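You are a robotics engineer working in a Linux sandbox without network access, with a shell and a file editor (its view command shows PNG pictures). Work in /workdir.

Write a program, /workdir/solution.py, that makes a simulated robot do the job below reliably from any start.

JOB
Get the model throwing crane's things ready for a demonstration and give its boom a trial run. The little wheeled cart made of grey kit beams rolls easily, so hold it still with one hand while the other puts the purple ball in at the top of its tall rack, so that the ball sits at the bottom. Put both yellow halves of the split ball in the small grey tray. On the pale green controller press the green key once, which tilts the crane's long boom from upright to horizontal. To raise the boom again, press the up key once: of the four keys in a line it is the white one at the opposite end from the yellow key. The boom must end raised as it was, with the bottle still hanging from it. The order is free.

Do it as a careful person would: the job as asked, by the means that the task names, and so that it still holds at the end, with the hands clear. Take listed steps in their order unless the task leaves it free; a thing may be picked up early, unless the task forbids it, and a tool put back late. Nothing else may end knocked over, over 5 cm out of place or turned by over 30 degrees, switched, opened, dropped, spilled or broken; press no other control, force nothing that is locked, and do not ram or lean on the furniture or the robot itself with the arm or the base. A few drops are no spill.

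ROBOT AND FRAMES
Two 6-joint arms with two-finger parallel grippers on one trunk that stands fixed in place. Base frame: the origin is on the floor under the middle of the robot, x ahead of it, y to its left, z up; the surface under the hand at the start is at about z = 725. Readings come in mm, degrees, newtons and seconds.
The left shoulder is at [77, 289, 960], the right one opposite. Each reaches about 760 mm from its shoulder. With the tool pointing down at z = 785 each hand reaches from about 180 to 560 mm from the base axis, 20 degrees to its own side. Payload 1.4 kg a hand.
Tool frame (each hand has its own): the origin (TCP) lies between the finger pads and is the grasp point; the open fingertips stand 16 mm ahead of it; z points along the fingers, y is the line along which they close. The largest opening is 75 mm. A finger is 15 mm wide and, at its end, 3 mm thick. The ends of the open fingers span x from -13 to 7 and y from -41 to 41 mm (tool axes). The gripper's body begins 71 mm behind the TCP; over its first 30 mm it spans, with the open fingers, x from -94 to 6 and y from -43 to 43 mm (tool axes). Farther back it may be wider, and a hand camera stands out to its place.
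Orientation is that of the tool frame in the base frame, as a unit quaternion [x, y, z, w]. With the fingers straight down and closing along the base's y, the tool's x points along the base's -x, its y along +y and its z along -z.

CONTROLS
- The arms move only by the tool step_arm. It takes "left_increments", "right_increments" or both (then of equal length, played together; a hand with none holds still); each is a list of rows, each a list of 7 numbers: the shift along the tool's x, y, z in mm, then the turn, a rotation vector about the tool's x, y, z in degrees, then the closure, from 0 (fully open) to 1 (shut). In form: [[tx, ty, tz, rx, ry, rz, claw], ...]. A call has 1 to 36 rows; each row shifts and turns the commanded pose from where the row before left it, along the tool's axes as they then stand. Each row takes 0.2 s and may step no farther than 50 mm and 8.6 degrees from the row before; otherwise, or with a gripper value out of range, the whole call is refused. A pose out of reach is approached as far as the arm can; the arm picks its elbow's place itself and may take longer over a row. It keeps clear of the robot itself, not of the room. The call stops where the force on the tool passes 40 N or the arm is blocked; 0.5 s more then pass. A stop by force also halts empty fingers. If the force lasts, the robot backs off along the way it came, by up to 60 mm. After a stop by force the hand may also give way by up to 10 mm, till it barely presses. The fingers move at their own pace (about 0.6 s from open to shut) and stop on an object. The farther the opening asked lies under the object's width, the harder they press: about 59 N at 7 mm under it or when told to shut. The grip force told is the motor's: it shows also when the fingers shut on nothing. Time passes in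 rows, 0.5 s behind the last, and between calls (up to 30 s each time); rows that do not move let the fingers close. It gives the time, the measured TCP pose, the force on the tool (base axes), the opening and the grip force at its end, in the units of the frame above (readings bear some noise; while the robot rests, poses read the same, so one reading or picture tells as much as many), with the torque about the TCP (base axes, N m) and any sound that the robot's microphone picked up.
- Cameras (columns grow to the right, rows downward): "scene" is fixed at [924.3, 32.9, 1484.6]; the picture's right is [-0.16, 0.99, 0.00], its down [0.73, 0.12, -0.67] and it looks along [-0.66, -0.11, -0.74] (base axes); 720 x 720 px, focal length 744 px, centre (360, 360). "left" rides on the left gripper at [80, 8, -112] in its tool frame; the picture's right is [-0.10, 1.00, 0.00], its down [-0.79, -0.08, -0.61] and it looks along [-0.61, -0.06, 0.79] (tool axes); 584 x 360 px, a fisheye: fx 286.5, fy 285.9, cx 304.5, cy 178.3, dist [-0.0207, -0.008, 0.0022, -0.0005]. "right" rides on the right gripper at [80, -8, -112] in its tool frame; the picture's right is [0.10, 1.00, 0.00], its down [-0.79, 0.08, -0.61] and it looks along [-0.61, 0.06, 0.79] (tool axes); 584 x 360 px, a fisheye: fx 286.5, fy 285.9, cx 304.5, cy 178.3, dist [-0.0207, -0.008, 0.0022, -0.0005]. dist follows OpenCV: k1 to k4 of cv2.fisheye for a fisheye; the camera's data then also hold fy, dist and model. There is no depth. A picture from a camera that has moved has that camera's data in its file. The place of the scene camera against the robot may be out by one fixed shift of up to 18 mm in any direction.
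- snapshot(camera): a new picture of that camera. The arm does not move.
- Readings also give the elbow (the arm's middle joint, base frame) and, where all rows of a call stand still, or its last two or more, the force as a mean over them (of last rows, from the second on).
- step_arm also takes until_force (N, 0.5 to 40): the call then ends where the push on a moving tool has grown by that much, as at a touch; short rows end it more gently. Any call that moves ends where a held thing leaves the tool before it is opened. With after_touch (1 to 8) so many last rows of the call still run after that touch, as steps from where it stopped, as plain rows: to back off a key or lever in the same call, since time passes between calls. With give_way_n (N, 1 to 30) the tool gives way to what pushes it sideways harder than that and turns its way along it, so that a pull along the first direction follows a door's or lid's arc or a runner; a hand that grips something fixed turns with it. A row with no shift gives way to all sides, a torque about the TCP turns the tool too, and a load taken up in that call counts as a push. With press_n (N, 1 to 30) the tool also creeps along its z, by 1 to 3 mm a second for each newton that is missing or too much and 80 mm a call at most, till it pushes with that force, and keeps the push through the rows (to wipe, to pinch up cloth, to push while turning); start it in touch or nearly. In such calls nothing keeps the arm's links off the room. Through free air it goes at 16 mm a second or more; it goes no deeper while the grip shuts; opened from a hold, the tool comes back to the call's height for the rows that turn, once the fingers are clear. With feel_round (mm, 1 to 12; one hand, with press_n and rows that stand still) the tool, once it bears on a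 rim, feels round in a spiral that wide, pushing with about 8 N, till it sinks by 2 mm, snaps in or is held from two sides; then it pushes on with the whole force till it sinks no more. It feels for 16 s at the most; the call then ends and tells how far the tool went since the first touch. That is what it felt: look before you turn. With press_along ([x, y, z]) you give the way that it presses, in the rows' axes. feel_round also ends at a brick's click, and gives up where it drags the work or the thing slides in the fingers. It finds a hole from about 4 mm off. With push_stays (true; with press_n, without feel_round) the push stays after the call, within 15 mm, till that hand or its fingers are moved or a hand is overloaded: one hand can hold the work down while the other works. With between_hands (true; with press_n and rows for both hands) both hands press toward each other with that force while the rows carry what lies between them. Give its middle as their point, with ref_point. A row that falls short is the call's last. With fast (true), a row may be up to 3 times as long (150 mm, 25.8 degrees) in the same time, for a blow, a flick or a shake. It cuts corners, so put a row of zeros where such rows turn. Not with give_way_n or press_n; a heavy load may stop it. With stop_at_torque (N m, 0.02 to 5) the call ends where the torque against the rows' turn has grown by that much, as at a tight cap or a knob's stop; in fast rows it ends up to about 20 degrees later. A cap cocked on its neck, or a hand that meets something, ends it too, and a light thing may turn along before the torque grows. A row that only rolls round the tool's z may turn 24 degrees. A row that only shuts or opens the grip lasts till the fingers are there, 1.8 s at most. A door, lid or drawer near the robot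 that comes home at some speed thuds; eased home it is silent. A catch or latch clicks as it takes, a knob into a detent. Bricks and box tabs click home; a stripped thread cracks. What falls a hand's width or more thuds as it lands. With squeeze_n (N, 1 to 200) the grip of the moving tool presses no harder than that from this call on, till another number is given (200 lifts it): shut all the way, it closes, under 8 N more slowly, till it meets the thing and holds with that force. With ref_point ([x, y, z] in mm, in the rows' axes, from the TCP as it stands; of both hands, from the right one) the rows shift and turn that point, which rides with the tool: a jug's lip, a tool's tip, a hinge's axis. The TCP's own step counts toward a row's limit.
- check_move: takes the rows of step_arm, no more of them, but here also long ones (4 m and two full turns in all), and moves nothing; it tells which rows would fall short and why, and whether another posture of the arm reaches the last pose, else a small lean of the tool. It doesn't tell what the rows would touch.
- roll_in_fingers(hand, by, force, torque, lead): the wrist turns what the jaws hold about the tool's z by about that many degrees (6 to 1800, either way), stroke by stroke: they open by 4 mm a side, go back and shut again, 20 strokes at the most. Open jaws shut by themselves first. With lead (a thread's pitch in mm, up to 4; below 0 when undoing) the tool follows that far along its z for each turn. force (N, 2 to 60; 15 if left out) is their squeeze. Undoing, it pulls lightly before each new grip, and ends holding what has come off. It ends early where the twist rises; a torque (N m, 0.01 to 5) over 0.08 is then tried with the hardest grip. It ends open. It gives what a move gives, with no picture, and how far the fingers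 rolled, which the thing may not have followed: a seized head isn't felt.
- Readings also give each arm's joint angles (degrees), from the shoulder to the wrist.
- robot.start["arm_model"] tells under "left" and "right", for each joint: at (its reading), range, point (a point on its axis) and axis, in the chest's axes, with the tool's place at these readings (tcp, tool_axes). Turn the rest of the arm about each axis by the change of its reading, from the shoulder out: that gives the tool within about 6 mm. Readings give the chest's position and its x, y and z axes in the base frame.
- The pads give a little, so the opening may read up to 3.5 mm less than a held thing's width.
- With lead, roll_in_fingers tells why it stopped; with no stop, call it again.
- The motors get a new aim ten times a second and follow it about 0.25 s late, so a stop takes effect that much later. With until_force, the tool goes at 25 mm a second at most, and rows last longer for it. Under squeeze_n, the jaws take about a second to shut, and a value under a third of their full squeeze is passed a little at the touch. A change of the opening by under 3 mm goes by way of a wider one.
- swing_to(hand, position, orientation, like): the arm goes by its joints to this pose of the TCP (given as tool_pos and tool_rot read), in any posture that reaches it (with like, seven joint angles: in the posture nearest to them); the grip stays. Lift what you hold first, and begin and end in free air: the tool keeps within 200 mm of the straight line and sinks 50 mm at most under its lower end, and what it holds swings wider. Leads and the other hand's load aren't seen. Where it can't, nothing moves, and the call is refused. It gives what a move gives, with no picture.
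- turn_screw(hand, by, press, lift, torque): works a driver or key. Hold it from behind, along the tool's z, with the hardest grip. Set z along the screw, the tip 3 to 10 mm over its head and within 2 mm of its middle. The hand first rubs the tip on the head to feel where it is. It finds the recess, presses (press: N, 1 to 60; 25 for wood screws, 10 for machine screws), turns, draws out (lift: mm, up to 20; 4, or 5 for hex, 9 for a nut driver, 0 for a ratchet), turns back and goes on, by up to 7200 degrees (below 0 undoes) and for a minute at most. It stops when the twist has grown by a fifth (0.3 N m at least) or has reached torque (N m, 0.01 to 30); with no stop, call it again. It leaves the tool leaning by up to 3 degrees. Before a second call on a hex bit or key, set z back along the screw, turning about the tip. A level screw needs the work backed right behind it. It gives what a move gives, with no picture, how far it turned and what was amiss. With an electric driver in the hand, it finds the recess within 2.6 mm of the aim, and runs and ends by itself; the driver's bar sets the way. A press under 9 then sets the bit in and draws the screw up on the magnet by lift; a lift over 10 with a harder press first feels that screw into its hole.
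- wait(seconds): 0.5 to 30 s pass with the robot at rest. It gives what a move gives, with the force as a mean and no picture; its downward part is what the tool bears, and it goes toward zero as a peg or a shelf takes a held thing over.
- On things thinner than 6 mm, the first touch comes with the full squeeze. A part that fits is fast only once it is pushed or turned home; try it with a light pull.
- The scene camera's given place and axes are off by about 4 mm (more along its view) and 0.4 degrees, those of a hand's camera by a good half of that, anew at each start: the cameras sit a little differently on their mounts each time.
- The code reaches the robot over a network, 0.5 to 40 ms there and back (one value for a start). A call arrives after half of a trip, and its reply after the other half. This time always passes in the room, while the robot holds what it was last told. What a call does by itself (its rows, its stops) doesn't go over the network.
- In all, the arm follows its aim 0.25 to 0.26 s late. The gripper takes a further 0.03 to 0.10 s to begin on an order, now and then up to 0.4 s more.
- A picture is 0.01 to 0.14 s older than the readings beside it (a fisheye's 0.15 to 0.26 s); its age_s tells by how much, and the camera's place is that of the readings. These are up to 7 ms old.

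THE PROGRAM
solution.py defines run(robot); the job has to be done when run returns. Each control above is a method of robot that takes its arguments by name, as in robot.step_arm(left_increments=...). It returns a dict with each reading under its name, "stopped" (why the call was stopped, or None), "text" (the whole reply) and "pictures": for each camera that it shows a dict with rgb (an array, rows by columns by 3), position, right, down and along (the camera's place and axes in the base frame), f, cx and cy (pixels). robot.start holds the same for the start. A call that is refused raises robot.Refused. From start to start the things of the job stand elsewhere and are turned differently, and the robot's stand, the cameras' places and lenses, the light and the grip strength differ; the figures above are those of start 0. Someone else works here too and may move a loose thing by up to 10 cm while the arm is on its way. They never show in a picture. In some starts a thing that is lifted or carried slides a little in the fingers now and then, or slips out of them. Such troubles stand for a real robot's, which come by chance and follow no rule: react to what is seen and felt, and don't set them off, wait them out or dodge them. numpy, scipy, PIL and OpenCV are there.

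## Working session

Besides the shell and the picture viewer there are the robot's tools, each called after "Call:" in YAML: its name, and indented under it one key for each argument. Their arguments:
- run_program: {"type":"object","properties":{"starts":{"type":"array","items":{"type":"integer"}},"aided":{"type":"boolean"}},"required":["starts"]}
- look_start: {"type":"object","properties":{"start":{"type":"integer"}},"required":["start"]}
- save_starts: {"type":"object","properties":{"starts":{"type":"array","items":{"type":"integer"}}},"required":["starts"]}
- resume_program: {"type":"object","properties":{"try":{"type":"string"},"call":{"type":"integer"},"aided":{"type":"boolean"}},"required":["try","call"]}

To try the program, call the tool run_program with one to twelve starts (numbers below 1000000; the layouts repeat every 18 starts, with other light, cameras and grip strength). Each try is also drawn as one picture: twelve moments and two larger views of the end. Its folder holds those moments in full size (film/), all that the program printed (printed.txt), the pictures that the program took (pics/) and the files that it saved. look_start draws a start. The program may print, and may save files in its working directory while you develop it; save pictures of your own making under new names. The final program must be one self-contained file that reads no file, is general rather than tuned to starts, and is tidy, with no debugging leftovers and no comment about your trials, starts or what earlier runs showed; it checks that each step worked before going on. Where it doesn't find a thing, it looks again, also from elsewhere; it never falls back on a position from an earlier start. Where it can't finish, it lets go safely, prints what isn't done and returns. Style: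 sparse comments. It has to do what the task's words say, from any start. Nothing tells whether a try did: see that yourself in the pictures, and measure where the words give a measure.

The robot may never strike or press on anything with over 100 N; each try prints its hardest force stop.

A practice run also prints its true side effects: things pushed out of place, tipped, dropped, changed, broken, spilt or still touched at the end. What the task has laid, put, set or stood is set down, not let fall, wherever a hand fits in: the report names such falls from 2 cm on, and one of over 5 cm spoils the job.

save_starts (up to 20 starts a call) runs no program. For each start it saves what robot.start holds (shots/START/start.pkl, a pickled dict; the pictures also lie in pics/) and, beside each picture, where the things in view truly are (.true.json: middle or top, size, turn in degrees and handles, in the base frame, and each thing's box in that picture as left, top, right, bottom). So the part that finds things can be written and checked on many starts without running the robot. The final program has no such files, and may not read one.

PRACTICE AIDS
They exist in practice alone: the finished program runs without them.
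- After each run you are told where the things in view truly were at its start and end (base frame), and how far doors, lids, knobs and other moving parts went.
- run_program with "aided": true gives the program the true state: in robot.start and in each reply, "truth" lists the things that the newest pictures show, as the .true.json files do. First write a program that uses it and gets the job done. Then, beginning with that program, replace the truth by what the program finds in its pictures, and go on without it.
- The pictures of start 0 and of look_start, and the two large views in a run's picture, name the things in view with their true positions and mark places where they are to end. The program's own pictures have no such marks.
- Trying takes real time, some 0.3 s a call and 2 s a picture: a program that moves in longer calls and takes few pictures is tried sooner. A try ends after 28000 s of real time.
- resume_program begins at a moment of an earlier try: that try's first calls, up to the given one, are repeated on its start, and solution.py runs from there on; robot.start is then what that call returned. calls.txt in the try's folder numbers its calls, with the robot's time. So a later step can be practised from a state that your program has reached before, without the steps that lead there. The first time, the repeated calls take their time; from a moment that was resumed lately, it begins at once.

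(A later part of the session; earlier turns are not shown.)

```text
truly, at the start (base frame, mm): ball cart middle [367.0, -137.0, 834.0], turned -128.0 degrees; plastic ball middle [524.0, -240.0, 751.0], turned 93.0 degrees; cart ball rack top [356.0, -136.0, 770.0], turned -128.0 degrees; half of a split ball middle [541.0, 159.0, 738.0], turned -81.0 degrees; grey scrap tray top [431.0, 78.0, 728.0], turned -135.0 degrees; half of a split ball middle [477.0, -16.0, 738.0], turned 46.0 degrees; level key middle [640.0, 30.0, 770.0], slid to -0.0 (shut 0.0, open 2.0); up key middle [652.0, 52.0, 770.0], slid to -0.0 (shut 0.0, open 2.0); ball gate middle [332.0, -114.0, 781.0], turned to 0.0 degrees (shut 0.0, open 95.0); cart lamp key middle [411.0, -172.0, 796.0], slid to -0.0 (shut 0.0, open 2.0); cart wheel middle [354.0, -212.0, 753.0], turned to 0.0 degrees (shut 0.0, open 360.0); cart front wheel middle [278.0, -135.0, 736.0], turned to 0.0 degrees (shut 0.0, open 360.0); printer front flap middle [279.0, -456.0, 935.0], turned to -0.0 degrees (shut 0.0, open 88.0); cart front wheel middle [343.0, -51.0, 736.0], turned to 0.0 degrees (shut 0.0, open 360.0); cart wheel middle [436.0, -106.0, 753.0], turned to 0.0 degrees (shut 0.0, open 360.0); scrap tray middle [431.0, 78.0, 742.0], turned -135.0 degrees
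truly, at the end (base frame, mm): ball cart middle [366.0, -137.0, 834.0], turned -127.0 degrees; plastic ball middle [354.0, -138.0, 796.0], turned -172.0 degrees; cart ball rack top [356.0, -137.0, 770.0], turned -127.0 degrees; half of a split ball middle [454.0, 103.0, 742.0], turned -127.0 degrees; grey scrap tray top [430.0, 78.0, 728.0], turned -136.0 degrees; half of a split ball middle [407.0, 60.0, 742.0], turned 18.0 degrees; level key middle [640.0, 30.0, 770.0], slid to -0.0 (shut 0.0, open 2.0); up key middle [652.0, 52.0, 770.0], slid to -0.0 (shut 0.0, open 2.0); printer front flap middle [279.0, -456.0, 935.0], turned to -0.0 degrees (shut 0.0, open 88.0); ball gate middle [331.0, -115.0, 781.0], turned to 0.0 degrees (shut 0.0, open 95.0); cart lamp key middle [411.0, -170.0, 796.0], slid to -0.0 (shut 0.0, open 2.0); cart wheel middle [355.0, -212.0, 753.0], turned to -1.7 degrees (shut 0.0, open 360.0); cart front wheel middle [277.0, -137.0, 736.0], turned to 3.0 degrees (shut 0.0, open 360.0); cart front wheel middle [340.0, -51.0, 736.0], turned to 11.9 degrees (shut 0.0, open 360.0); cart wheel middle [434.0, -104.0, 753.0], turned to 2.8 degrees (shut 0.0, open 360.0); scrap tray middle [430.0, 78.0, 742.0], turned -136.0 degrees
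truly, parts that move: level key slides from 0 (shut) to 2 (open) mm: -0 at the start, -0 to 2 on the way, -0 at the end; up key slides from 0 (shut) to 2 (open) mm: -0 at the start, -0 to 2 on the way, -0 at the end; ball gate turns from 0 (shut) to 95 (open) degrees: 0 at the start, 0 to 0 on the way, 0 at the end; cart lamp key slides from 0 (shut) to 2 (open) mm: -0 at the start, -0 to -0 on the way, -0 at the end; cart wheel turns from 0 (shut) to 360 (open) degrees: 0 at the start, -1.6 to 0 on the way, -1 at the end; cart front wheel turns from 0 (shut) to 360 (open) degrees: 0 at the start, 0 to 0 on the way, -0 at the end; printer front flap turns from 0 (shut) to 88 (open) degrees: -0 at the start, -0 to -0 on the way, -0 at the end; cart front wheel turns from 0 (shut) to 360 (open) degrees: 0 at the start, 0 to 0.1 on the way, 0.1 at the end
All done.

start 1014: the program ran to its end; ended at 325 s after 154 calls; force stops 0; side effects: none; picture: runs/040_start1014/film.png
truly, at the start (base frame, mm): ball cart middle [389.0, -38.0, 834.0], turned -105.0 degrees; plastic ball middle [532.0, -138.0, 751.0], turned -172.0 degrees; cart ball rack top [379.0, -41.0, 770.0], turned -105.0 degrees; half of a split ball middle [534.0, 231.0, 738.0], turned -139.0 degrees; grey scrap tray top [434.0, 171.0, 728.0], turned 41.0 degrees; half of a split ball middle [502.0, 35.0, 738.0], turned -135.0 degrees; level key middle [640.0, 100.0, 770.0], slid to -0.0 (shut 0.0, open 2.0); up key middle [652.0, 123.0, 770.0], slid to -0.0 (shut 0.0, open 2.0); ball gate middle [348.0, -30.0, 781.0], turned to 0.0 degrees (shut 0.0, open 95.0); scrap tray middle [434.0, 171.0, 742.0], turned 41.0 degrees; cart front wheel middle [306.0, -71.0, 736.0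], turned to 0.0 degrees (shut 0.0, open 360.0); angle sensor cable middle [586.0, 253.0, 810.0]; cart lamp key middle [443.0, -52.0, 796.0], slid to -0.0 (shut 0.0, open 2.0); long boom middle [619.0, 357.0, 977.0], turned to -0.0 degrees (shut 0.0, open 54.0); cart wheel middle [406.0, -112.0, 753.0], turned to 0.0 degrees (shut 0.0, open 360.0); cart front wheel middle [334.0, 32.0, 736.0], turned to 0.0 degrees (shut 0.0, open 360.0)
truly, at the end (base frame, mm): ball cart middle [389.0, -38.0, 834.0], turned -105.0 degrees; plastic ball middle [380.0, -41.0, 796.0], turned 144.0 degrees; cart ball rack top [379.0, -42.0, 770.0], turned -105.0 degrees; half of a split ball middle [444.0, 202.0, 742.0], turned 167.0 degrees; grey scrap tray top [430.0, 174.0, 728.0], turned 41.0 degrees; half of a split ball middle [408.0, 164.0, 742.0], turned -121.0 degrees; level key middle [640.0, 100.0, 770.0], slid to -0.0 (shut 0.0, open 2.0); up key middle [652.0, 123.0, 770.0], slid to -0.0 (shut 0.0, open 2.0); printer front flap middle [279.0, -385.0, 935.0], turned to -0.0 degrees (shut 0.0, open 88.0); ball gate middle [348.0, -31.0, 781.0], turned to 0.0 degrees (shut 0.0, open 95.0); cart front wheel middle [306.0, -72.0, 736.0], turned to 3.0 degrees (shut 0.0, open 360.0); cart wheel middle [406.0, -112.0, 753.0], turned to -1.6 degrees (shut 0.0, open 360.0); cart lamp key middle [444.0, -52.0, 796.0], slid to -0.0 (shut 0.0, open 2.0); scrap tray middle [430.0, 174.0, 742.0], turned 41.0 degrees; cart front wheel middle [333.0, 32.0, 736.0], turned to 9.2 degrees (shut 0.0, open 360.0); printer paper drawer middle [373.0, -435.0, 776.0], slid to 0.0 (shut 0.0, open 310.0)
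truly, parts that move: level key slides from 0 (shut) to 2 (open) mm: -0 at the start, -0 to 2 on the way, -0 at the end; up key slides from 0 (shut) to 2 (open) mm: -0 at the start, -0 to 2 on the way, -0 at the end; ball gate turns from 0 (shut) to 95 (open) degrees: 0 at the start, 0 to 0 on the way, 0 at the end; cart front wheel turns from 0 (shut) to 360 (open) degrees: 0 at the start, -1.6 to 0 on the way, -1.6 at the end; cart lamp key slides from 0 (shut) to 2 (open) mm: -0 at the start, -0 to -0 on the way, -0 at the end; long boom turns from 0 (shut) to 54 (open) degrees: -0 at the start, -0 to -0 on the way, -0 at the end; cart wheel turns from 0 (shut) to 360 (open) degrees: 0 at the start, -1.6 to 0 on the way, -1.6 at the end; cart front wheel turns from 0 (shut) to 360 (open) degrees: 0 at the start, -1.8 to 0 on the way, -1.8 at the end
All done.

start 1015: the program ran to its end; ended at 376 s after 167 calls; force stops 0; side effects: none; picture: runs/040_start1015/film.png
truly, at the start (base frame, mm): ball cart middle [341.0, -168.0, 834.0], turned -122.0 degrees; plastic ball middle [519.0, -266.0, 751.0], turned 3.0 degrees; cart ball rack top [330.0, -169.0, 770.0], turned -122.0 degrees; half of a split ball middle [515.0, 120.0, 738.0], turned -113.0 degrees; grey scrap tray top [404.0, 61.0, 728.0], turned -21.0 degrees; half of a split ball middle [488.0, -107.0, 738.0], turned 11.0 degrees; level key middle [604.0, -6.0, 770.0], slid to -0.0 (shut 0.0, open 2.0); up key middle [617.0, 17.0, 770.0], slid to -0.0 (shut 0.0, open 2.0); cart lamp key middle [388.0, -198.0, 796.0], slid to -0.0 (shut 0.0, open 2.0); scrap tray middle [404.0, 61.0, 742.0], turned -21.0 degrees; ball gate middle [304.0, -149.0, 781.0], turned to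 0.0 degrees (shut 0.0, open 95.0); cart wheel middle [335.0, -244.0, 753.0], turned to 0.0 degrees (shut 0.0, open 360.0); angle sensor cable middle [551.0, 147.0, 810.0]; printer front flap middle [244.0, -491.0, 935.0], turned to -0.0 degrees (shut 0.0, open 88.0); long boom middle [584.0, 250.0, 977.0], turned to -0.0 degrees (shut 0.0, open 54.0); cart front wheel middle [309.0, -85.0, 736.0], turned to 0.0 degrees (shut 0.0, open 360.0)
truly, at the end (base frame, mm): ball cart middle [339.0, -168.0, 834.0], turned -121.0 degrees; plastic ball middle [328.0, -170.0, 796.0], turned 97.0 degrees; cart ball rack top [328.0, -168.0, 770.0], turned -121.0 degrees; half of a split ball middle [426.0, 47.0, 742.0], turned -141.0 degrees; grey scrap tray top [400.0, 61.0, 728.0], turned -20.0 degrees; half of a split ball middle [367.0, 76.0, 742.0], turned 152.0 degrees; level key middle [604.0, -6.0, 770.0], slid to -0.0 (shut 0.0, open 2.0); up key middle [617.0, 17.0, 770.0], slid to -0.0 (shut 0.0, open 2.0); ball gate middle [302.0, -149.0, 781.0], turned to -0.0 degrees (shut 0.0, open 95.0); cart lamp key middle [387.0, -197.0, 796.0], slid to -0.0 (shut 0.0, open 2.0); printer front flap middle [244.0, -491.0, 935.0], turned to -0.0 degrees (shut 0.0, open 88.0); cart wheel middle [334.0, -243.0, 753.0], turned to 1.4 degrees (shut 0.0, open 360.0); cart front wheel middle [250.0, -176.0, 736.0], turned to 6.6 degrees (shut 0.0, open 360.0); cart front wheel middle [306.0, -85.0, 736.0], turned to 12.7 degrees (shut 0.0, open 360.0); cart wheel middle [404.0, -129.0, 753.0], turned to 4.6 degrees (shut 0.0, open 360.0); long boom middle [584.0, 250.0, 977.0], turned to -0.0 degrees (shut 0.0, open 54.0)
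truly, parts that move: level key slides from 0 (shut) to 2 (open) mm: -0 at the start, -0 to 2 on the way, -0 at the end; up key slides from 0 (shut) to 2 (open) mm: -0 at the start, -0 to 2 on the way, -0 at the end; cart lamp key slides from 0 (shut) to 2 (open) mm: -0 at the start, -0 to -0 on the way, -0 at the end; ball gate turns from 0 (shut) to 95 (open) degrees: 0 at the start, 0 to 0 on the way, -0 at the end; cart wheel turns from 0 (shut) to 360 (open) degrees: 0 at the start, 0 to 0 on the way, 0 at the end; printer front flap turns from 0 (shut) to 88 (open) degrees: -0 at the start, -0 to -0 on the way, -0 at the end; long boom turns from 0 (shut) to 54 (open) degrees: -0 at the start, -0 to -0 on the way, -0 at the end; cart front wheel turns from 0 (shut) to 360 (open) degrees: 0 at the start, 0 to 0 on the way, 0 at the end
clear_halves: the half is not where it was
All done.

start 1016: the program ran to its end; ended at 305 s after 141 calls; force stops 0; side effects: none; picture: runs/040_start1016/film.png
truly, at the start (base frame, mm): ball cart middle [389.0, -108.0, 834.0], turned -105.0 degrees; plastic ball middle [524.0, -242.0, 751.0], turned 120.0 degrees; cart ball rack top [379.0, -112.0, 770.0], turned -105.0 degrees; half of a split ball middle [508.0, 175.0, 738.0], turned 69.0 degrees; grey scrap tray top [441.0, 93.0, 728.0], turned 123.0 degrees; half of a split ball middle [498.0, -34.0, 738.0], turned 137.0 degrees; level key middle [640.0, 30.0, 770.0], slid to -0.0 (shut 0.0, open 2.0); up key middle [652.0, 52.0, 770.0], slid to -0.0 (shut 0.0, open 2.0); ball gate middle [348.0, -101.0, 781.0], turned to 0.0 degrees (shut 0.0, open 95.0); cart lamp key middle [443.0, -123.0, 796.0], slid to -0.0 (shut 0.0, open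 2.0); scrap tray middle [441.0, 93.0, 742.0], turned 123.0 degrees; cart front wheel middle [306.0, -142.0, 736.0], turned to 0.0 degrees (shut 0.0, open 360.0); cart wheel middle [406.0, -182.0, 753.0], turned to 0.0 degrees (shut 0.0, open 360.0); cart front wheel middle [334.0, -38.0, 736.0], turned to 0.0 degrees (shut 0.0, open 360.0); printer front flap middle [280.0, -456.0, 935.0], turned to -0.0 degrees (shut 0.0, open 88.0); cart wheel middle [440.0, -53.0, 753.0], turned to 0.0 degrees (shut 0.0, open 360.0)
truly, at the end (base frame, mm): ball cart middle [392.0, -109.0, 834.0], turned -105.0 degrees; plastic ball middle [380.0, -115.0, 796.0], turned -126.0 degrees; cart ball rack top [382.0, -113.0, 770.0], turned -105.0 degrees; half of a split ball middle [453.0, 69.0, 742.0], turned 11.0 degrees; grey scrap tray top [440.0, 93.0, 728.0], turned 123.0 degrees; half of a split ball middle [414.0, 125.0, 742.0], turned -148.0 degrees; level key middle [639.0, 30.0, 770.0], slid to -0.0 (shut 0.0, open 2.0); up key middle [652.0, 52.0, 770.0], slid to -0.0 (shut 0.0, open 2.0); printer front flap middle [280.0, -456.0, 935.0], turned to -0.0 degrees (shut 0.0, open 88.0); ball gate middle [351.0, -102.0, 781.0], turned to 0.0 degrees (shut 0.0, open 95.0); cart front wheel middle [309.0, -143.0, 736.0], turned to -13.1 degrees (shut 0.0, open 360.0); cart wheel middle [409.0, -183.0, 753.0], turned to -6.8 degrees (shut 0.0, open 360.0); cart lamp key middle [446.0, -124.0, 796.0], slid to -0.0 (shut 0.0, open 2.0); cart front wheel middle [336.0, -39.0, 736.0], turned to -10.8 degrees (shut 0.0, open 360.0); scrap tray middle [440.0, 93.0, 742.0], turned 123.0 degrees; cart wheel middle [443.0, -54.0, 753.0], turned to -6.4 degrees (shut 0.0, open 360.0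)
truly, parts that move: level key slides from 0 (shut) to 2 (open) mm: -0 at the start, -0 to 2 on the way, -0 at the end; up key slides from 0 (shut) to 2 (open) mm: -0 at the start, -0 to 2 on the way, -0 at the end; ball gate turns from 0 (shut) to 95 (open) degrees: 0 at the start, 0 to 0 on the way, 0 at the end; cart lamp key slides from 0 (shut) to 2 (open) mm: -0 at the start, -0 to -0 on the way, -0 at the end; cart front wheel turns from 0 (shut) to 360 (open) degrees: 0 at the start, 0 to 0 on the way, 0 at the end; cart wheel turns from 0 (shut) to 360 (open) degrees: 0 at the start, 0 to 0 on the way, 0 at the end; cart front wheel turns from 0 (shut) to 360 (open) degrees: 0 at the start, -3.6 to 0 on the way, -3.6 at the end; printer front flap turns from 0 (shut) to 88 (open) degrees: -0 at the start, -0 to -0 on the way, -0 at the end
All done.

start 1017: the program ran to its end; ended at 485 s after 177 calls; force stops 0; side effects: none; picture: runs/040_start1017/film.png
truly, at the start (base frame, mm): ball cart middle [355.0, -113.0, 834.0], turned -85.0 degrees; plastic ball middle [494.0, -234.0, 751.0], turned -97.0 degrees; cart ball rack top [347.0, -120.0, 770.0], turned -85.0 degrees; half of a split ball middle [491.0, 158.0, 738.0], turned -53.0 degrees; grey scrap tray top [443.0, 85.0, 728.0], turned 133.0 degrees; half of a split ball middle [502.0, -35.0, 738.0], turned -135.0 degrees; level key middle [640.0, 30.0, 770.0], slid to -0.0 (shut 0.0, open 2.0); up key middle [652.0, 52.0, 770.0], slid to -0.0 (shut 0.0, open 2.0); ball gate middle [314.0, -120.0, 781.0], turned to 0.0 degrees (shut 0.0, open 95.0); cart lamp key middle [411.0, -108.0, 796.0], slid to -0.0 (shut 0.0, open 2.0); cart front wheel middle [288.0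, -172.0, 736.0], turned to 0.0 degrees (shut 0.0, open 360.0); cart wheel middle [396.0, -176.0, 753.0], turned to 0.0 degrees (shut 0.0, open 360.0); scrap tray middle [443.0, 85.0, 742.0], turned 133.0 degrees; cart front wheel middle [279.0, -66.0, 736.0], turned to 0.0 degrees (shut 0.0, open 360.0); cart wheel middle [384.0, -43.0, 753.0], turned to 0.0 degrees (shut 0.0, open 360.0); printer front flap middle [279.0, -456.0, 935.0], turned to -0.0 degrees (shut 0.0, open 88.0)
truly, at the end (base frame, mm): ball cart middle [354.0, -113.0, 834.0], turned -85.0 degrees; plastic ball middle [349.0, -122.0, 796.0], turned 32.0 degrees; cart ball rack top [346.0, -119.0, 770.0], turned -85.0 degrees; half of a split ball middle [415.0, 110.0, 742.0], turned -96.0 degrees; grey scrap tray top [446.0, 85.0, 728.0], turned 135.0 degrees; half of a split ball middle [470.0, 63.0, 742.0], turned -84.0 degrees; level key middle [640.0, 30.0, 770.0], slid to -0.0 (shut 0.0, open 2.0); up key middle [652.0, 52.0, 770.0], slid to -0.0 (shut 0.0, open 2.0); printer front flap middle [279.0, -456.0, 935.0], turned to -0.0 degrees (shut 0.0, open 88.0); ball gate middle [314.0, -120.0, 781.0], turned to 0.0 degrees (shut 0.0, open 95.0); cart front wheel middle [288.0, -172.0, 736.0], turned to 1.5 degrees (shut 0.0, open 360.0); cart lamp key middle [411.0, -108.0, 796.0], slid to -0.0 (shut 0.0, open 2.0); cart wheel middle [396.0, -176.0, 753.0], turned to -0.2 degrees (shut 0.0, open 360.0); cart front wheel middle [278.0, -66.0, 736.0], turned to 1.8 degrees (shut 0.0, open 360.0); cart wheel middle [384.0, -43.0, 753.0], turned to 0.2 degrees (shut 0.0, open 360.0); scrap tray middle [446.0, 85.0, 742.0], turned 135.0 degrees
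truly, parts that move: level key slides from 0 (shut) to 2 (open) mm: -0 at the start, -0 to 2 on the way, -0 at the end; up key slides from 0 (shut) to 2 (open) mm: -0 at the start, -0 to 2 on the way, -0 at the end; ball gate turns from 0 (shut) to 95 (open) degrees: 0 at the start, 0 to 0 on the way, 0 at the end; cart lamp key slides from 0 (shut) to 2 (open) mm: -0 at the start, -0 to -0 on the way, -0 at the end; cart front wheel turns from 0 (shut) to 360 (open) degrees: 0 at the start, -1.4 to 1.5 on the way, 1.5 at the end; cart wheel turns from 0 (shut) to 360 (open) degrees: 0 at the start, -1.3 to 0 on the way, -0.2 at the end; cart front wheel turns from 0 (shut) to 360 (open) degrees: 0 at the start, -0.9 to 1.4 on the way, 1.4 at the end; cart wheel turns from 0 (shut) to 360 (open) degrees: 0 at the start, -0.9 to 0.2 on the way, 0.2 at the end
All done.

start 1018: the program ran to its end; ended at 545 s after 257 calls; force stops 0; side effects: none; picture: runs/040_start1018/film.png
truly, at the start (base frame, mm): ball cart middle [396.0, -152.0, 834.0], turned -114.0 degrees; plastic ball middle [543.0, -283.0, 751.0], turned -32.0 degrees; cart ball rack top [386.0, -153.0, 770.0], turned -114.0 degrees; half of a split ball middle [506.0, 163.0, 738.0], turned -144.0 degrees; grey scrap tray top [440.0, 96.0, 728.0], turned 138.0 degrees; half of a split ball middle [511.0, -62.0, 738.0], turned 69.0 degrees; level key middle [640.0, 30.0, 770.0], slid to -0.0 (shut 0.0, open 2.0); up key middle [652.0, 52.0, 770.0], slid to -0.0 (shut 0.0, open 2.0); ball gate middle [357.0, -138.0, 781.0], turned to 0.0 degrees (shut 0.0, open 95.0); cart lamp key middle [447.0, -175.0, 796.0], slid to -0.0 (shut 0.0, open 2.0); cart front wheel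 middle [309.0, -171.0, 736.0], turned to 0.0 degrees (shut 0.0, open 360.0); cart front wheel middle [353.0, -73.0, 736.0], turned to 0.0 degrees (shut 0.0, open 360.0); cart wheel middle [401.0, -227.0, 753.0], turned to 0.0 degrees (shut 0.0, open 360.0); cart wheel middle [456.0, -105.0, 753.0], turned to 0.0 degrees (shut 0.0, open 360.0); scrap tray middle [440.0, 96.0, 742.0], turned 138.0 degrees; printer front flap middle [280.0, -456.0, 935.0], turned to -0.0 degrees (shut 0.0, open 88.0)
truly, at the end (base frame, mm): ball cart middle [391.0, -150.0, 834.0], turned -114.0 degrees; plastic ball middle [386.0, -153.0, 796.0], turned 94.0 degrees; cart ball rack top [381.0, -152.0, 770.0], turned -114.0 degrees; half of a split ball middle [455.0, 75.0, 742.0], turned 179.0 degrees; grey scrap tray top [437.0, 98.0, 728.0], turned 138.0 degrees; half of a split ball middle [412.0, 125.0, 742.0], turned 26.0 degrees; level key middle [639.0, 30.0, 770.0], slid to -0.0 (shut 0.0, open 2.0); up key middle [652.0, 52.0, 770.0], slid to -0.0 (shut 0.0, open 2.0); printer front flap middle [280.0, -456.0, 935.0], turned to -0.0 degrees (shut 0.0, open 88.0); ball gate middle [353.0, -136.0, 781.0], turned to 0.0 degrees (shut 0.0, open 95.0); cart front wheel middle [304.0, -169.0, 736.0], turned to 25.4 degrees (shut 0.0, open 360.0); cart wheel middle [396.0, -225.0, 753.0], turned to 9.8 degrees (shut 0.0, open 360.0); cart lamp key middle [443.0, -173.0, 796.0], slid to -0.0 (shut 0.0, open 2.0); cart front wheel middle [348.0, -71.0, 736.0], turned to 27.2 degrees (shut 0.0, open 360.0); cart wheel middle [451.0, -103.0, 753.0], turned to 10.1 degrees (shut 0.0, open 360.0); scrap tray middle [437.0, 98.0, 742.0], turned 138.0 degrees
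truly, parts that move: level key slides from 0 (shut) to 2 (open) mm: -0 at the start, -0 to 2 on the way, -0 at the end; up key slides from 0 (shut) to 2 (open) mm: -0 at the start, -0 to 2 on the way, -0 at the end; ball gate turns from 0 (shut) to 95 (open) degrees: 0 at the start, 0 to 0 on the way, 0 at the end; cart lamp key slides from 0 (shut) to 2 (open) mm: -0 at the start, -0 to -0 on the way, -0 at the end; cart front wheel turns from 0 (shut) to 360 (open) degrees: 0 at the start, -2.9 to 0 on the way, -2.9 at the end; cart front wheel turns from 0 (shut) to 360 (open) degrees: 0 at the start, 0 to 0 on the way, 0 at the end; cart wheel turns from 0 (shut) to 360 (open) degrees: 0 at the start, -1.2 to 0 on the way, -1.2 at the end; cart wheel turns from 0 (shut) to 360 (open) degrees: 0 at the start, -1 to 0.4 on the way, 0.4 at the end
clear_halves: the tray has shifted
clear_halves: the tray has shifted
clear_halves: the tray has shifted
clear_halves: the tray has shifted
clear_halves: the tray has shifted
clear_halves: the tray has shifted
clear_halves: the tray has shifted
clear_halves: the half is not where it was
All done.

start 1019: the program ran to its end; ended at 337 s after 158 calls; force stops 0; side effects: none; picture: runs/040_start1019/film.png
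truly, at the start (base frame, mm): ball cart middle [424.0, -144.0, 834.0], turned -105.0 degrees; plastic ball middle [608.0, -310.0, 751.0], turned 127.0 degrees; cart ball rack top [414.0, -147.0, 770.0], turned -105.0 degrees; half of a split ball middle [520.0, 147.0, 738.0], turned -126.0 degrees; grey scrap tray top [467.0, 42.0, 728.0], turned -135.0 degrees; half of a split ball middle [537.0, -71.0, 738.0], turned -135.0 degrees; level key middle [675.0, -6.0, 770.0], slid to -0.0 (shut 0.0, open 2.0); up key middle [687.0, 17.0, 770.0], slid to -0.0 (shut 0.0, open 2.0); ball gate middle [384.0, -136.0, 781.0], turned to 0.0 degrees (shut 0.0, open 95.0); cart lamp key middle [479.0, -158.0, 796.0], slid to -0.0 (shut 0.0, open 2.0); cart front wheel middle [341.0, -177.0, 736.0], turned to 0.0 degrees (shut 0.0, open 360.0); cart wheel middle [441.0, -218.0, 753.0], turned to 0.0 degrees (shut 0.0, open 360.0); cart front wheel middle [369.0, -74.0, 736.0], turned to 0.0 degrees (shut 0.0, open 360.0); cart wheel middle [476.0, -88.0, 753.0], turned to 0.0 degrees (shut 0.0, open 360.0); scrap tray middle [467.0, 42.0, 742.0], turned -135.0 degrees; printer front flap middle [315.0, -491.0, 935.0], turned to -0.0 degrees (shut 0.0, open 88.0)
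truly, at the end (base frame, mm): ball cart middle [424.0, -147.0, 834.0], turned -101.0 degrees; plastic ball middle [409.0, -147.0, 796.0], turned -135.0 degrees; cart ball rack top [415.0, -151.0, 770.0], turned -101.0 degrees; half of a split ball middle [442.0, 23.0, 742.0], turned 110.0 degrees; grey scrap tray top [466.0, 43.0, 728.0], turned -136.0 degrees; half of a split ball middle [489.0, 66.0, 742.0], turned -128.0 degrees; level key middle [675.0, -6.0, 770.0], slid to -0.0 (shut 0.0, open 2.0); up key middle [687.0, 17.0, 770.0], slid to -0.0 (shut 0.0, open 2.0); printer front flap middle [315.0, -491.0, 935.0], turned to -0.0 degrees (shut 0.0, open 88.0); ball gate middle [383.0, -142.0, 781.0], turned to 0.0 degrees (shut 0.0, open 95.0); cart front wheel middle [344.0, -186.0, 736.0], turned to -4.8 degrees (shut 0.0, open 360.0); cart lamp key middle [480.0, -158.0, 796.0], slid to -0.0 (shut 0.0, open 2.0); cart wheel middle [446.0, -220.0, 753.0], turned to -10.8 degrees (shut 0.0, open 360.0); cart front wheel middle [365.0, -81.0, 736.0], turned to 19.4 degrees (shut 0.0, open 360.0); cart wheel middle [472.0, -88.0, 753.0], turned to 5.0 degrees (shut 0.0, open 360.0); scrap tray middle [466.0, 43.0, 742.0], turned -136.0 degrees
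truly, parts that move: level key slides from 0 (shut) to 2 (open) mm: -0 at the start, -0 to 2 on the way, -0 at the end; up key slides from 0 (shut) to 2 (open) mm: -0 at the start, -0 to 2 on the way, -0 at the end; ball gate turns from 0 (shut) to 95 (open) degrees: 0 at the start, 0 to 0 on the way, 0 at the end; cart lamp key slides from 0 (shut) to 2 (open) mm: -0 at the start, -0 to -0 on the way, -0 at the end; cart front wheel turns from 0 (shut) to 360 (open) degrees: 0 at the start, 0 to 0.7 on the way, 0.7 at the end; cart wheel turns from 0 (shut) to 360 (open) degrees: 0 at the start, 0 to 1.1 on the way, 1.1 at the end; cart front wheel turns from 0 (shut) to 360 (open) degrees: 0 at the start, 0 to 0 on the way, 0 at the end; cart wheel turns from 0 (shut) to 360 (open) degrees: 0 at the start, 0 to 0.4 on the way, 0.4 at the end
All done.

start 1020: the program ran to its end; ended at 286 s after 128 calls; force stops 0; side effects: none; picture: runs/040_start1020/film.png
truly, at the start (base frame, mm): ball cart middle [355.0, -54.0, 834.0], turned -126.0 degrees; plastic ball middle [496.0, -134.0, 751.0], turned -160.0 degrees; cart ball rack top [344.0, -54.0, 770.0], turned -126.0 degrees; half of a split ball middle [511.0, 254.0, 738.0], turned -155.0 degrees; grey scrap tray top [450.0, 158.0, 728.0], turned -54.0 degrees; half of a split ball middle [502.0, 35.0, 738.0], turned -135.0 degrees; level key middle [639.0, 100.0, 770.0], slid to -0.0 (shut 0.0, open 2.0); up key middle [652.0, 123.0, 770.0], slid to -0.0 (shut 0.0, open 2.0); ball gate middle [320.0, -32.0, 781.0], turned to 0.0 degrees (shut 0.0, open 95.0); scrap tray middle [450.0, 158.0, 742.0], turned -54.0 degrees; cart lamp key middle [401.0, -87.0, 796.0], slid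 to -0.0 (shut 0.0, open 2.0); cart wheel middle [344.0, -129.0, 753.0], turned to 0.0 degrees (shut 0.0, open 360.0); cart front wheel middle [266.0, -55.0, 736.0], turned to 0.0 degrees (shut 0.0, open 360.0); cart front wheel middle [328.0, 31.0, 736.0], turned to 0.0 degrees (shut 0.0, open 360.0); angle sensor cable middle [586.0, 254.0, 810.0]; printer front flap middle [280.0, -385.0, 935.0], turned to -0.0 degrees (shut 0.0, open 88.0)
truly, at the end (base frame, mm): ball cart middle [354.0, -54.0, 834.0], turned -126.0 degrees; plastic ball middle [341.0, -53.0, 796.0], turned -81.0 degrees; cart ball rack top [344.0, -54.0, 770.0], turned -126.0 degrees; half of a split ball middle [427.0, 184.0, 742.0], turned -114.0 degrees; grey scrap tray top [450.0, 158.0, 728.0], turned -54.0 degrees; half of a split ball middle [468.0, 132.0, 742.0], turned 176.0 degrees; level key middle [639.0, 100.0, 770.0], slid to -0.0 (shut 0.0, open 2.0); up key middle [652.0, 123.0, 770.0], slid to -0.0 (shut 0.0, open 2.0); printer front flap middle [280.0, -385.0, 935.0], turned to -0.0 degrees (shut 0.0, open 88.0); cart wheel middle [344.0, -129.0, 753.0], turned to 0.8 degrees (shut 0.0, open 360.0); cart lamp key middle [400.0, -87.0, 796.0], slid to -0.0 (shut 0.0, open 2.0); ball gate middle [319.0, -32.0, 781.0], turned to 0.0 degrees (shut 0.0, open 95.0); cart front wheel middle [265.0, -55.0, 736.0], turned to 2.5 degrees (shut 0.0, open 360.0); cart front wheel middle [327.0, 31.0, 736.0], turned to 3.5 degrees (shut 0.0, open 360.0); printer paper drawer middle [373.0, -435.0, 776.0], slid to 0.0 (shut 0.0, open 310.0); scrap tray middle [450.0, 158.0, 742.0], turned -54.0 degrees
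truly, parts that move: level key slides from 0 (shut) to 2 (open) mm: -0 at the start, -0 to 2 on the way, -0 at the end; up key slides from 0 (shut) to 2 (open) mm: -0 at the start, -0 to 2 on the way, -0 at the end; ball gate turns from 0 (shut) to 95 (open) degrees: 0 at the start, 0 to 0 on the way, 0 at the end; cart lamp key slides from 0 (shut) to 2 (open) mm: -0 at the start, -0 to -0 on the way, -0 at the end; cart wheel turns from 0 (shut) to 360 (open) degrees: 0 at the start, 0 to 0.8 on the way, 0.8 at the end; cart front wheel turns from 0 (shut) to 360 (open) degrees: 0 at the start, 0 to 0 on the way, 0 at the end; cart front wheel turns from 0 (shut) to 360 (open) degrees: 0 at the start, 0 to 0 on the way, 0 at the end; printer front flap turns from 0 (shut) to 88 (open) degrees: -0 at the start, -0 to -0 on the way, -0 at the end
All done.

start 1021: the program ran to its end; ended at 302 s after 132 calls; force stops 0; side effects: none; picture: runs/040_start1021/film.png
truly, at the start (base frame, mm): ball cart middle [405.0, -168.0, 834.0], turned -134.0 degrees; plastic ball middle [530.0, -233.0, 751.0], turned 87.0 degrees; cart ball rack top [395.0, -167.0, 770.0], turned -134.0 degrees; half of a split ball middle [504.0, 199.0, 738.0], turned 152.0 degrees; grey scrap tray top [437.0, 91.0, 728.0], turned 164.0 degrees; half of a split ball middle [502.0, -35.0, 738.0], turned -135.0 degrees; level key middle [640.0, 30.0, 770.0], slid to -0.0 (shut 0.0, open 2.0); up key middle [652.0, 52.0, 770.0], slid to -0.0 (shut 0.0, open 2.0); ball gate middle [374.0, -142.0, 781.0], turned to 0.0 degrees (shut 0.0, open 95.0); cart front wheel middle [317.0, -157.0, 736.0], turned to 0.0 degrees (shut 0.0, open 360.0); cart lamp key middle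 [446.0, -208.0, 796.0], slid to -0.0 (shut 0.0, open 2.0); cart front wheel middle [391.0, -80.0, 736.0], turned to 0.0 degrees (shut 0.0, open 360.0); cart wheel middle [384.0, -241.0, 753.0], turned to 0.0 degrees (shut 0.0, open 360.0); scrap tray middle [437.0, 91.0, 742.0], turned 164.0 degrees; cart wheel middle [477.0, -145.0, 753.0], turned to 0.0 degrees (shut 0.0, open 360.0); angle sensor cable middle [586.0, 183.0, 810.0]
truly, at the end (base frame, mm): ball cart middle [407.0, -170.0, 834.0], turned -134.0 degrees; plastic ball middle [399.0, -169.0, 796.0], turned 161.0 degrees; cart ball rack top [397.0, -169.0, 770.0], turned -134.0 degrees; half of a split ball middle [399.0, 96.0, 742.0], turned 134.0 degrees; grey scrap tray top [435.0, 92.0, 728.0], turned 165.0 degrees; half of a split ball middle [465.0, 91.0, 742.0], turned -156.0 degrees; level key middle [639.0, 30.0, 770.0], slid to -0.0 (shut 0.0, open 2.0); up key middle [652.0, 52.0, 770.0], slid to -0.0 (shut 0.0, open 2.0); printer front flap middle [280.0, -456.0, 935.0], turned to -0.0 degrees (shut 0.0, open 88.0); ball gate middle [375.0, -144.0, 781.0], turned to 0.0 degrees (shut 0.0, open 95.0); cart front wheel middle [319.0, -159.0, 736.0], turned to -3.9 degrees (shut 0.0, open 360.0); cart wheel middle [386.0, -243.0, 753.0], turned to -7.0 degrees (shut 0.0, open 360.0); cart lamp key middle [448.0, -210.0, 796.0], slid to -0.0 (shut 0.0, open 2.0); cart front wheel middle [393.0, -82.0, 736.0], turned to -6.4 degrees (shut 0.0, open 360.0); scrap tray middle [435.0, 92.0, 742.0], turned 165.0 degrees; cart wheel middle [479.0, -147.0, 753.0], turned to -5.3 degrees (shut 0.0, open 360.0)
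truly, parts that move: level key slides from 0 (shut) to 2 (open) mm: -0 at the start, -0 to 2 on the way, -0 at the end; up key slides from 0 (shut) to 2 (open) mm: -0 at the start, -0 to 2 on the way, -0 at the end; ball gate turns from 0 (shut) to 95 (open) degrees: 0 at the start, 0 to 0 on the way, 0 at the end; cart front wheel turns from 0 (shut) to 360 (open) degrees: 0 at the start, 0 to 0 on the way, 0 at the end; cart lamp key slides from 0 (shut) to 2 (open) mm: -0 at the start, -0 to -0 on the way, -0 at the end; cart front wheel turns from 0 (shut) to 360 (open) degrees: 0 at the start, 0 to 0 on the way, 0 at the end; cart wheel turns from 0 (shut) to 360 (open) degrees: 0 at the start, 0 to 0 on the way, 0 at the end; cart wheel turns from 0 (shut) to 360 (open) degrees: 0 at the start, 0 to 0 on the way, 0 at the end
All done.
```

```bash
cd /workdir; cmp solution.py runs/040_start1018/solution.py && echo same; ls runs/040_start1018/pics | grep png | tr '\n' ' ' | cut -c1-1500; echo; cut -c1-150 runs/040_start1018/calls.txt | sed -n 1,60p
```

```text
same
000_left.png 000_right.png 000_scene.png 001_scene.png 005_left.png 008_left.png 015_left.png 025_left.png 031_left.png 038_left.png 041_scene.png 046_left.png 053_left.png 056_left.png 064_left.png 068_left.png 074_scene.png 076_left.png 082_left.png 086_scene.png 088_left.png 095_left.png 099_scene.png 101_left.png 107_left.png 111_scene.png 113_left.png 119_left.png 123_scene.png 125_left.png 132_left.png 136_scene.png 138_left.png 145_left.png 160_scene.png 163_right.png 169_right.png 174_right.png 186_left.png 189_left.png 195_left.png 205_right.png 209_right.png 215_right.png 221_scene.png 224_left.png 227_left.png 230_left.png 235_scene.png 237_scene.png 240_left.png 243_left.png 246_left.png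 251_scene.png 254_scene.png 257_left.png 259_scene.png 262_left.png 268_left.png 274_left.png 285_left.png 288_left.png 293_left.png 296_scene.png 297_scene.png 

1 0.9 s snapshot
2 22.3 s step_arm
3 25.8 s step_arm
4 25.8 s snapshot
5 27.8 s step_arm
6 27.8 s snapshot
7 29.6 s step_arm
8 30.9 s step_arm
9 32.2 s step_arm
10 33.5 s step_arm
11 34.9 s step_arm
12 34.9 s snapshot
13 36.7 s step_arm
14 38.0 s step_arm
15 38.9 s step_arm
16 41.6 s step_arm
17 44.0 s step_arm
18 49.1 s step_arm
19 49.1 s snapshot
20 51.7 s step_arm
21 53.0 s step_arm
22 54.4 s step_arm
23 55.7 s step_arm
24 55.7 s snapshot
25 58.1 s step_arm
26 59.5 s step_arm
27 60.4 s step_arm
28 61.7 s step_arm
29 64.0 s step_arm
30 64.0 s snapshot
31 68.6 s step_arm
32 68.6 s snapshot
33 73.8 s step_arm
34 78.9 s step_arm
35 78.9 s snapshot
36 80.7 s step_arm
37 82.0 s step_arm
38 83.4 s step_arm
39 84.7 s step_arm
40 86.0 s step_arm
41 86.0 s snapshot
42 87.8 s step_arm
43 89.2 s step_arm
44 89.2 s snapshot
45 91.0 s step_arm
46 91.9 s step_arm
47 94.6 s step_arm
48 96.9 s step_arm
49 102.0 s step_arm
50 102.0 s snapshot
51 104.4 s step_arm
52 105.7 s step_arm
53 105.7 s snapshot
54 110.5 s step_arm
55 112.5 s step_arm
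56 116.8 s step_arm
57 116.8 s snapshot
58 122.9 s step_arm
59 122.9 s snapshot
60 125.5 s step_arm
```

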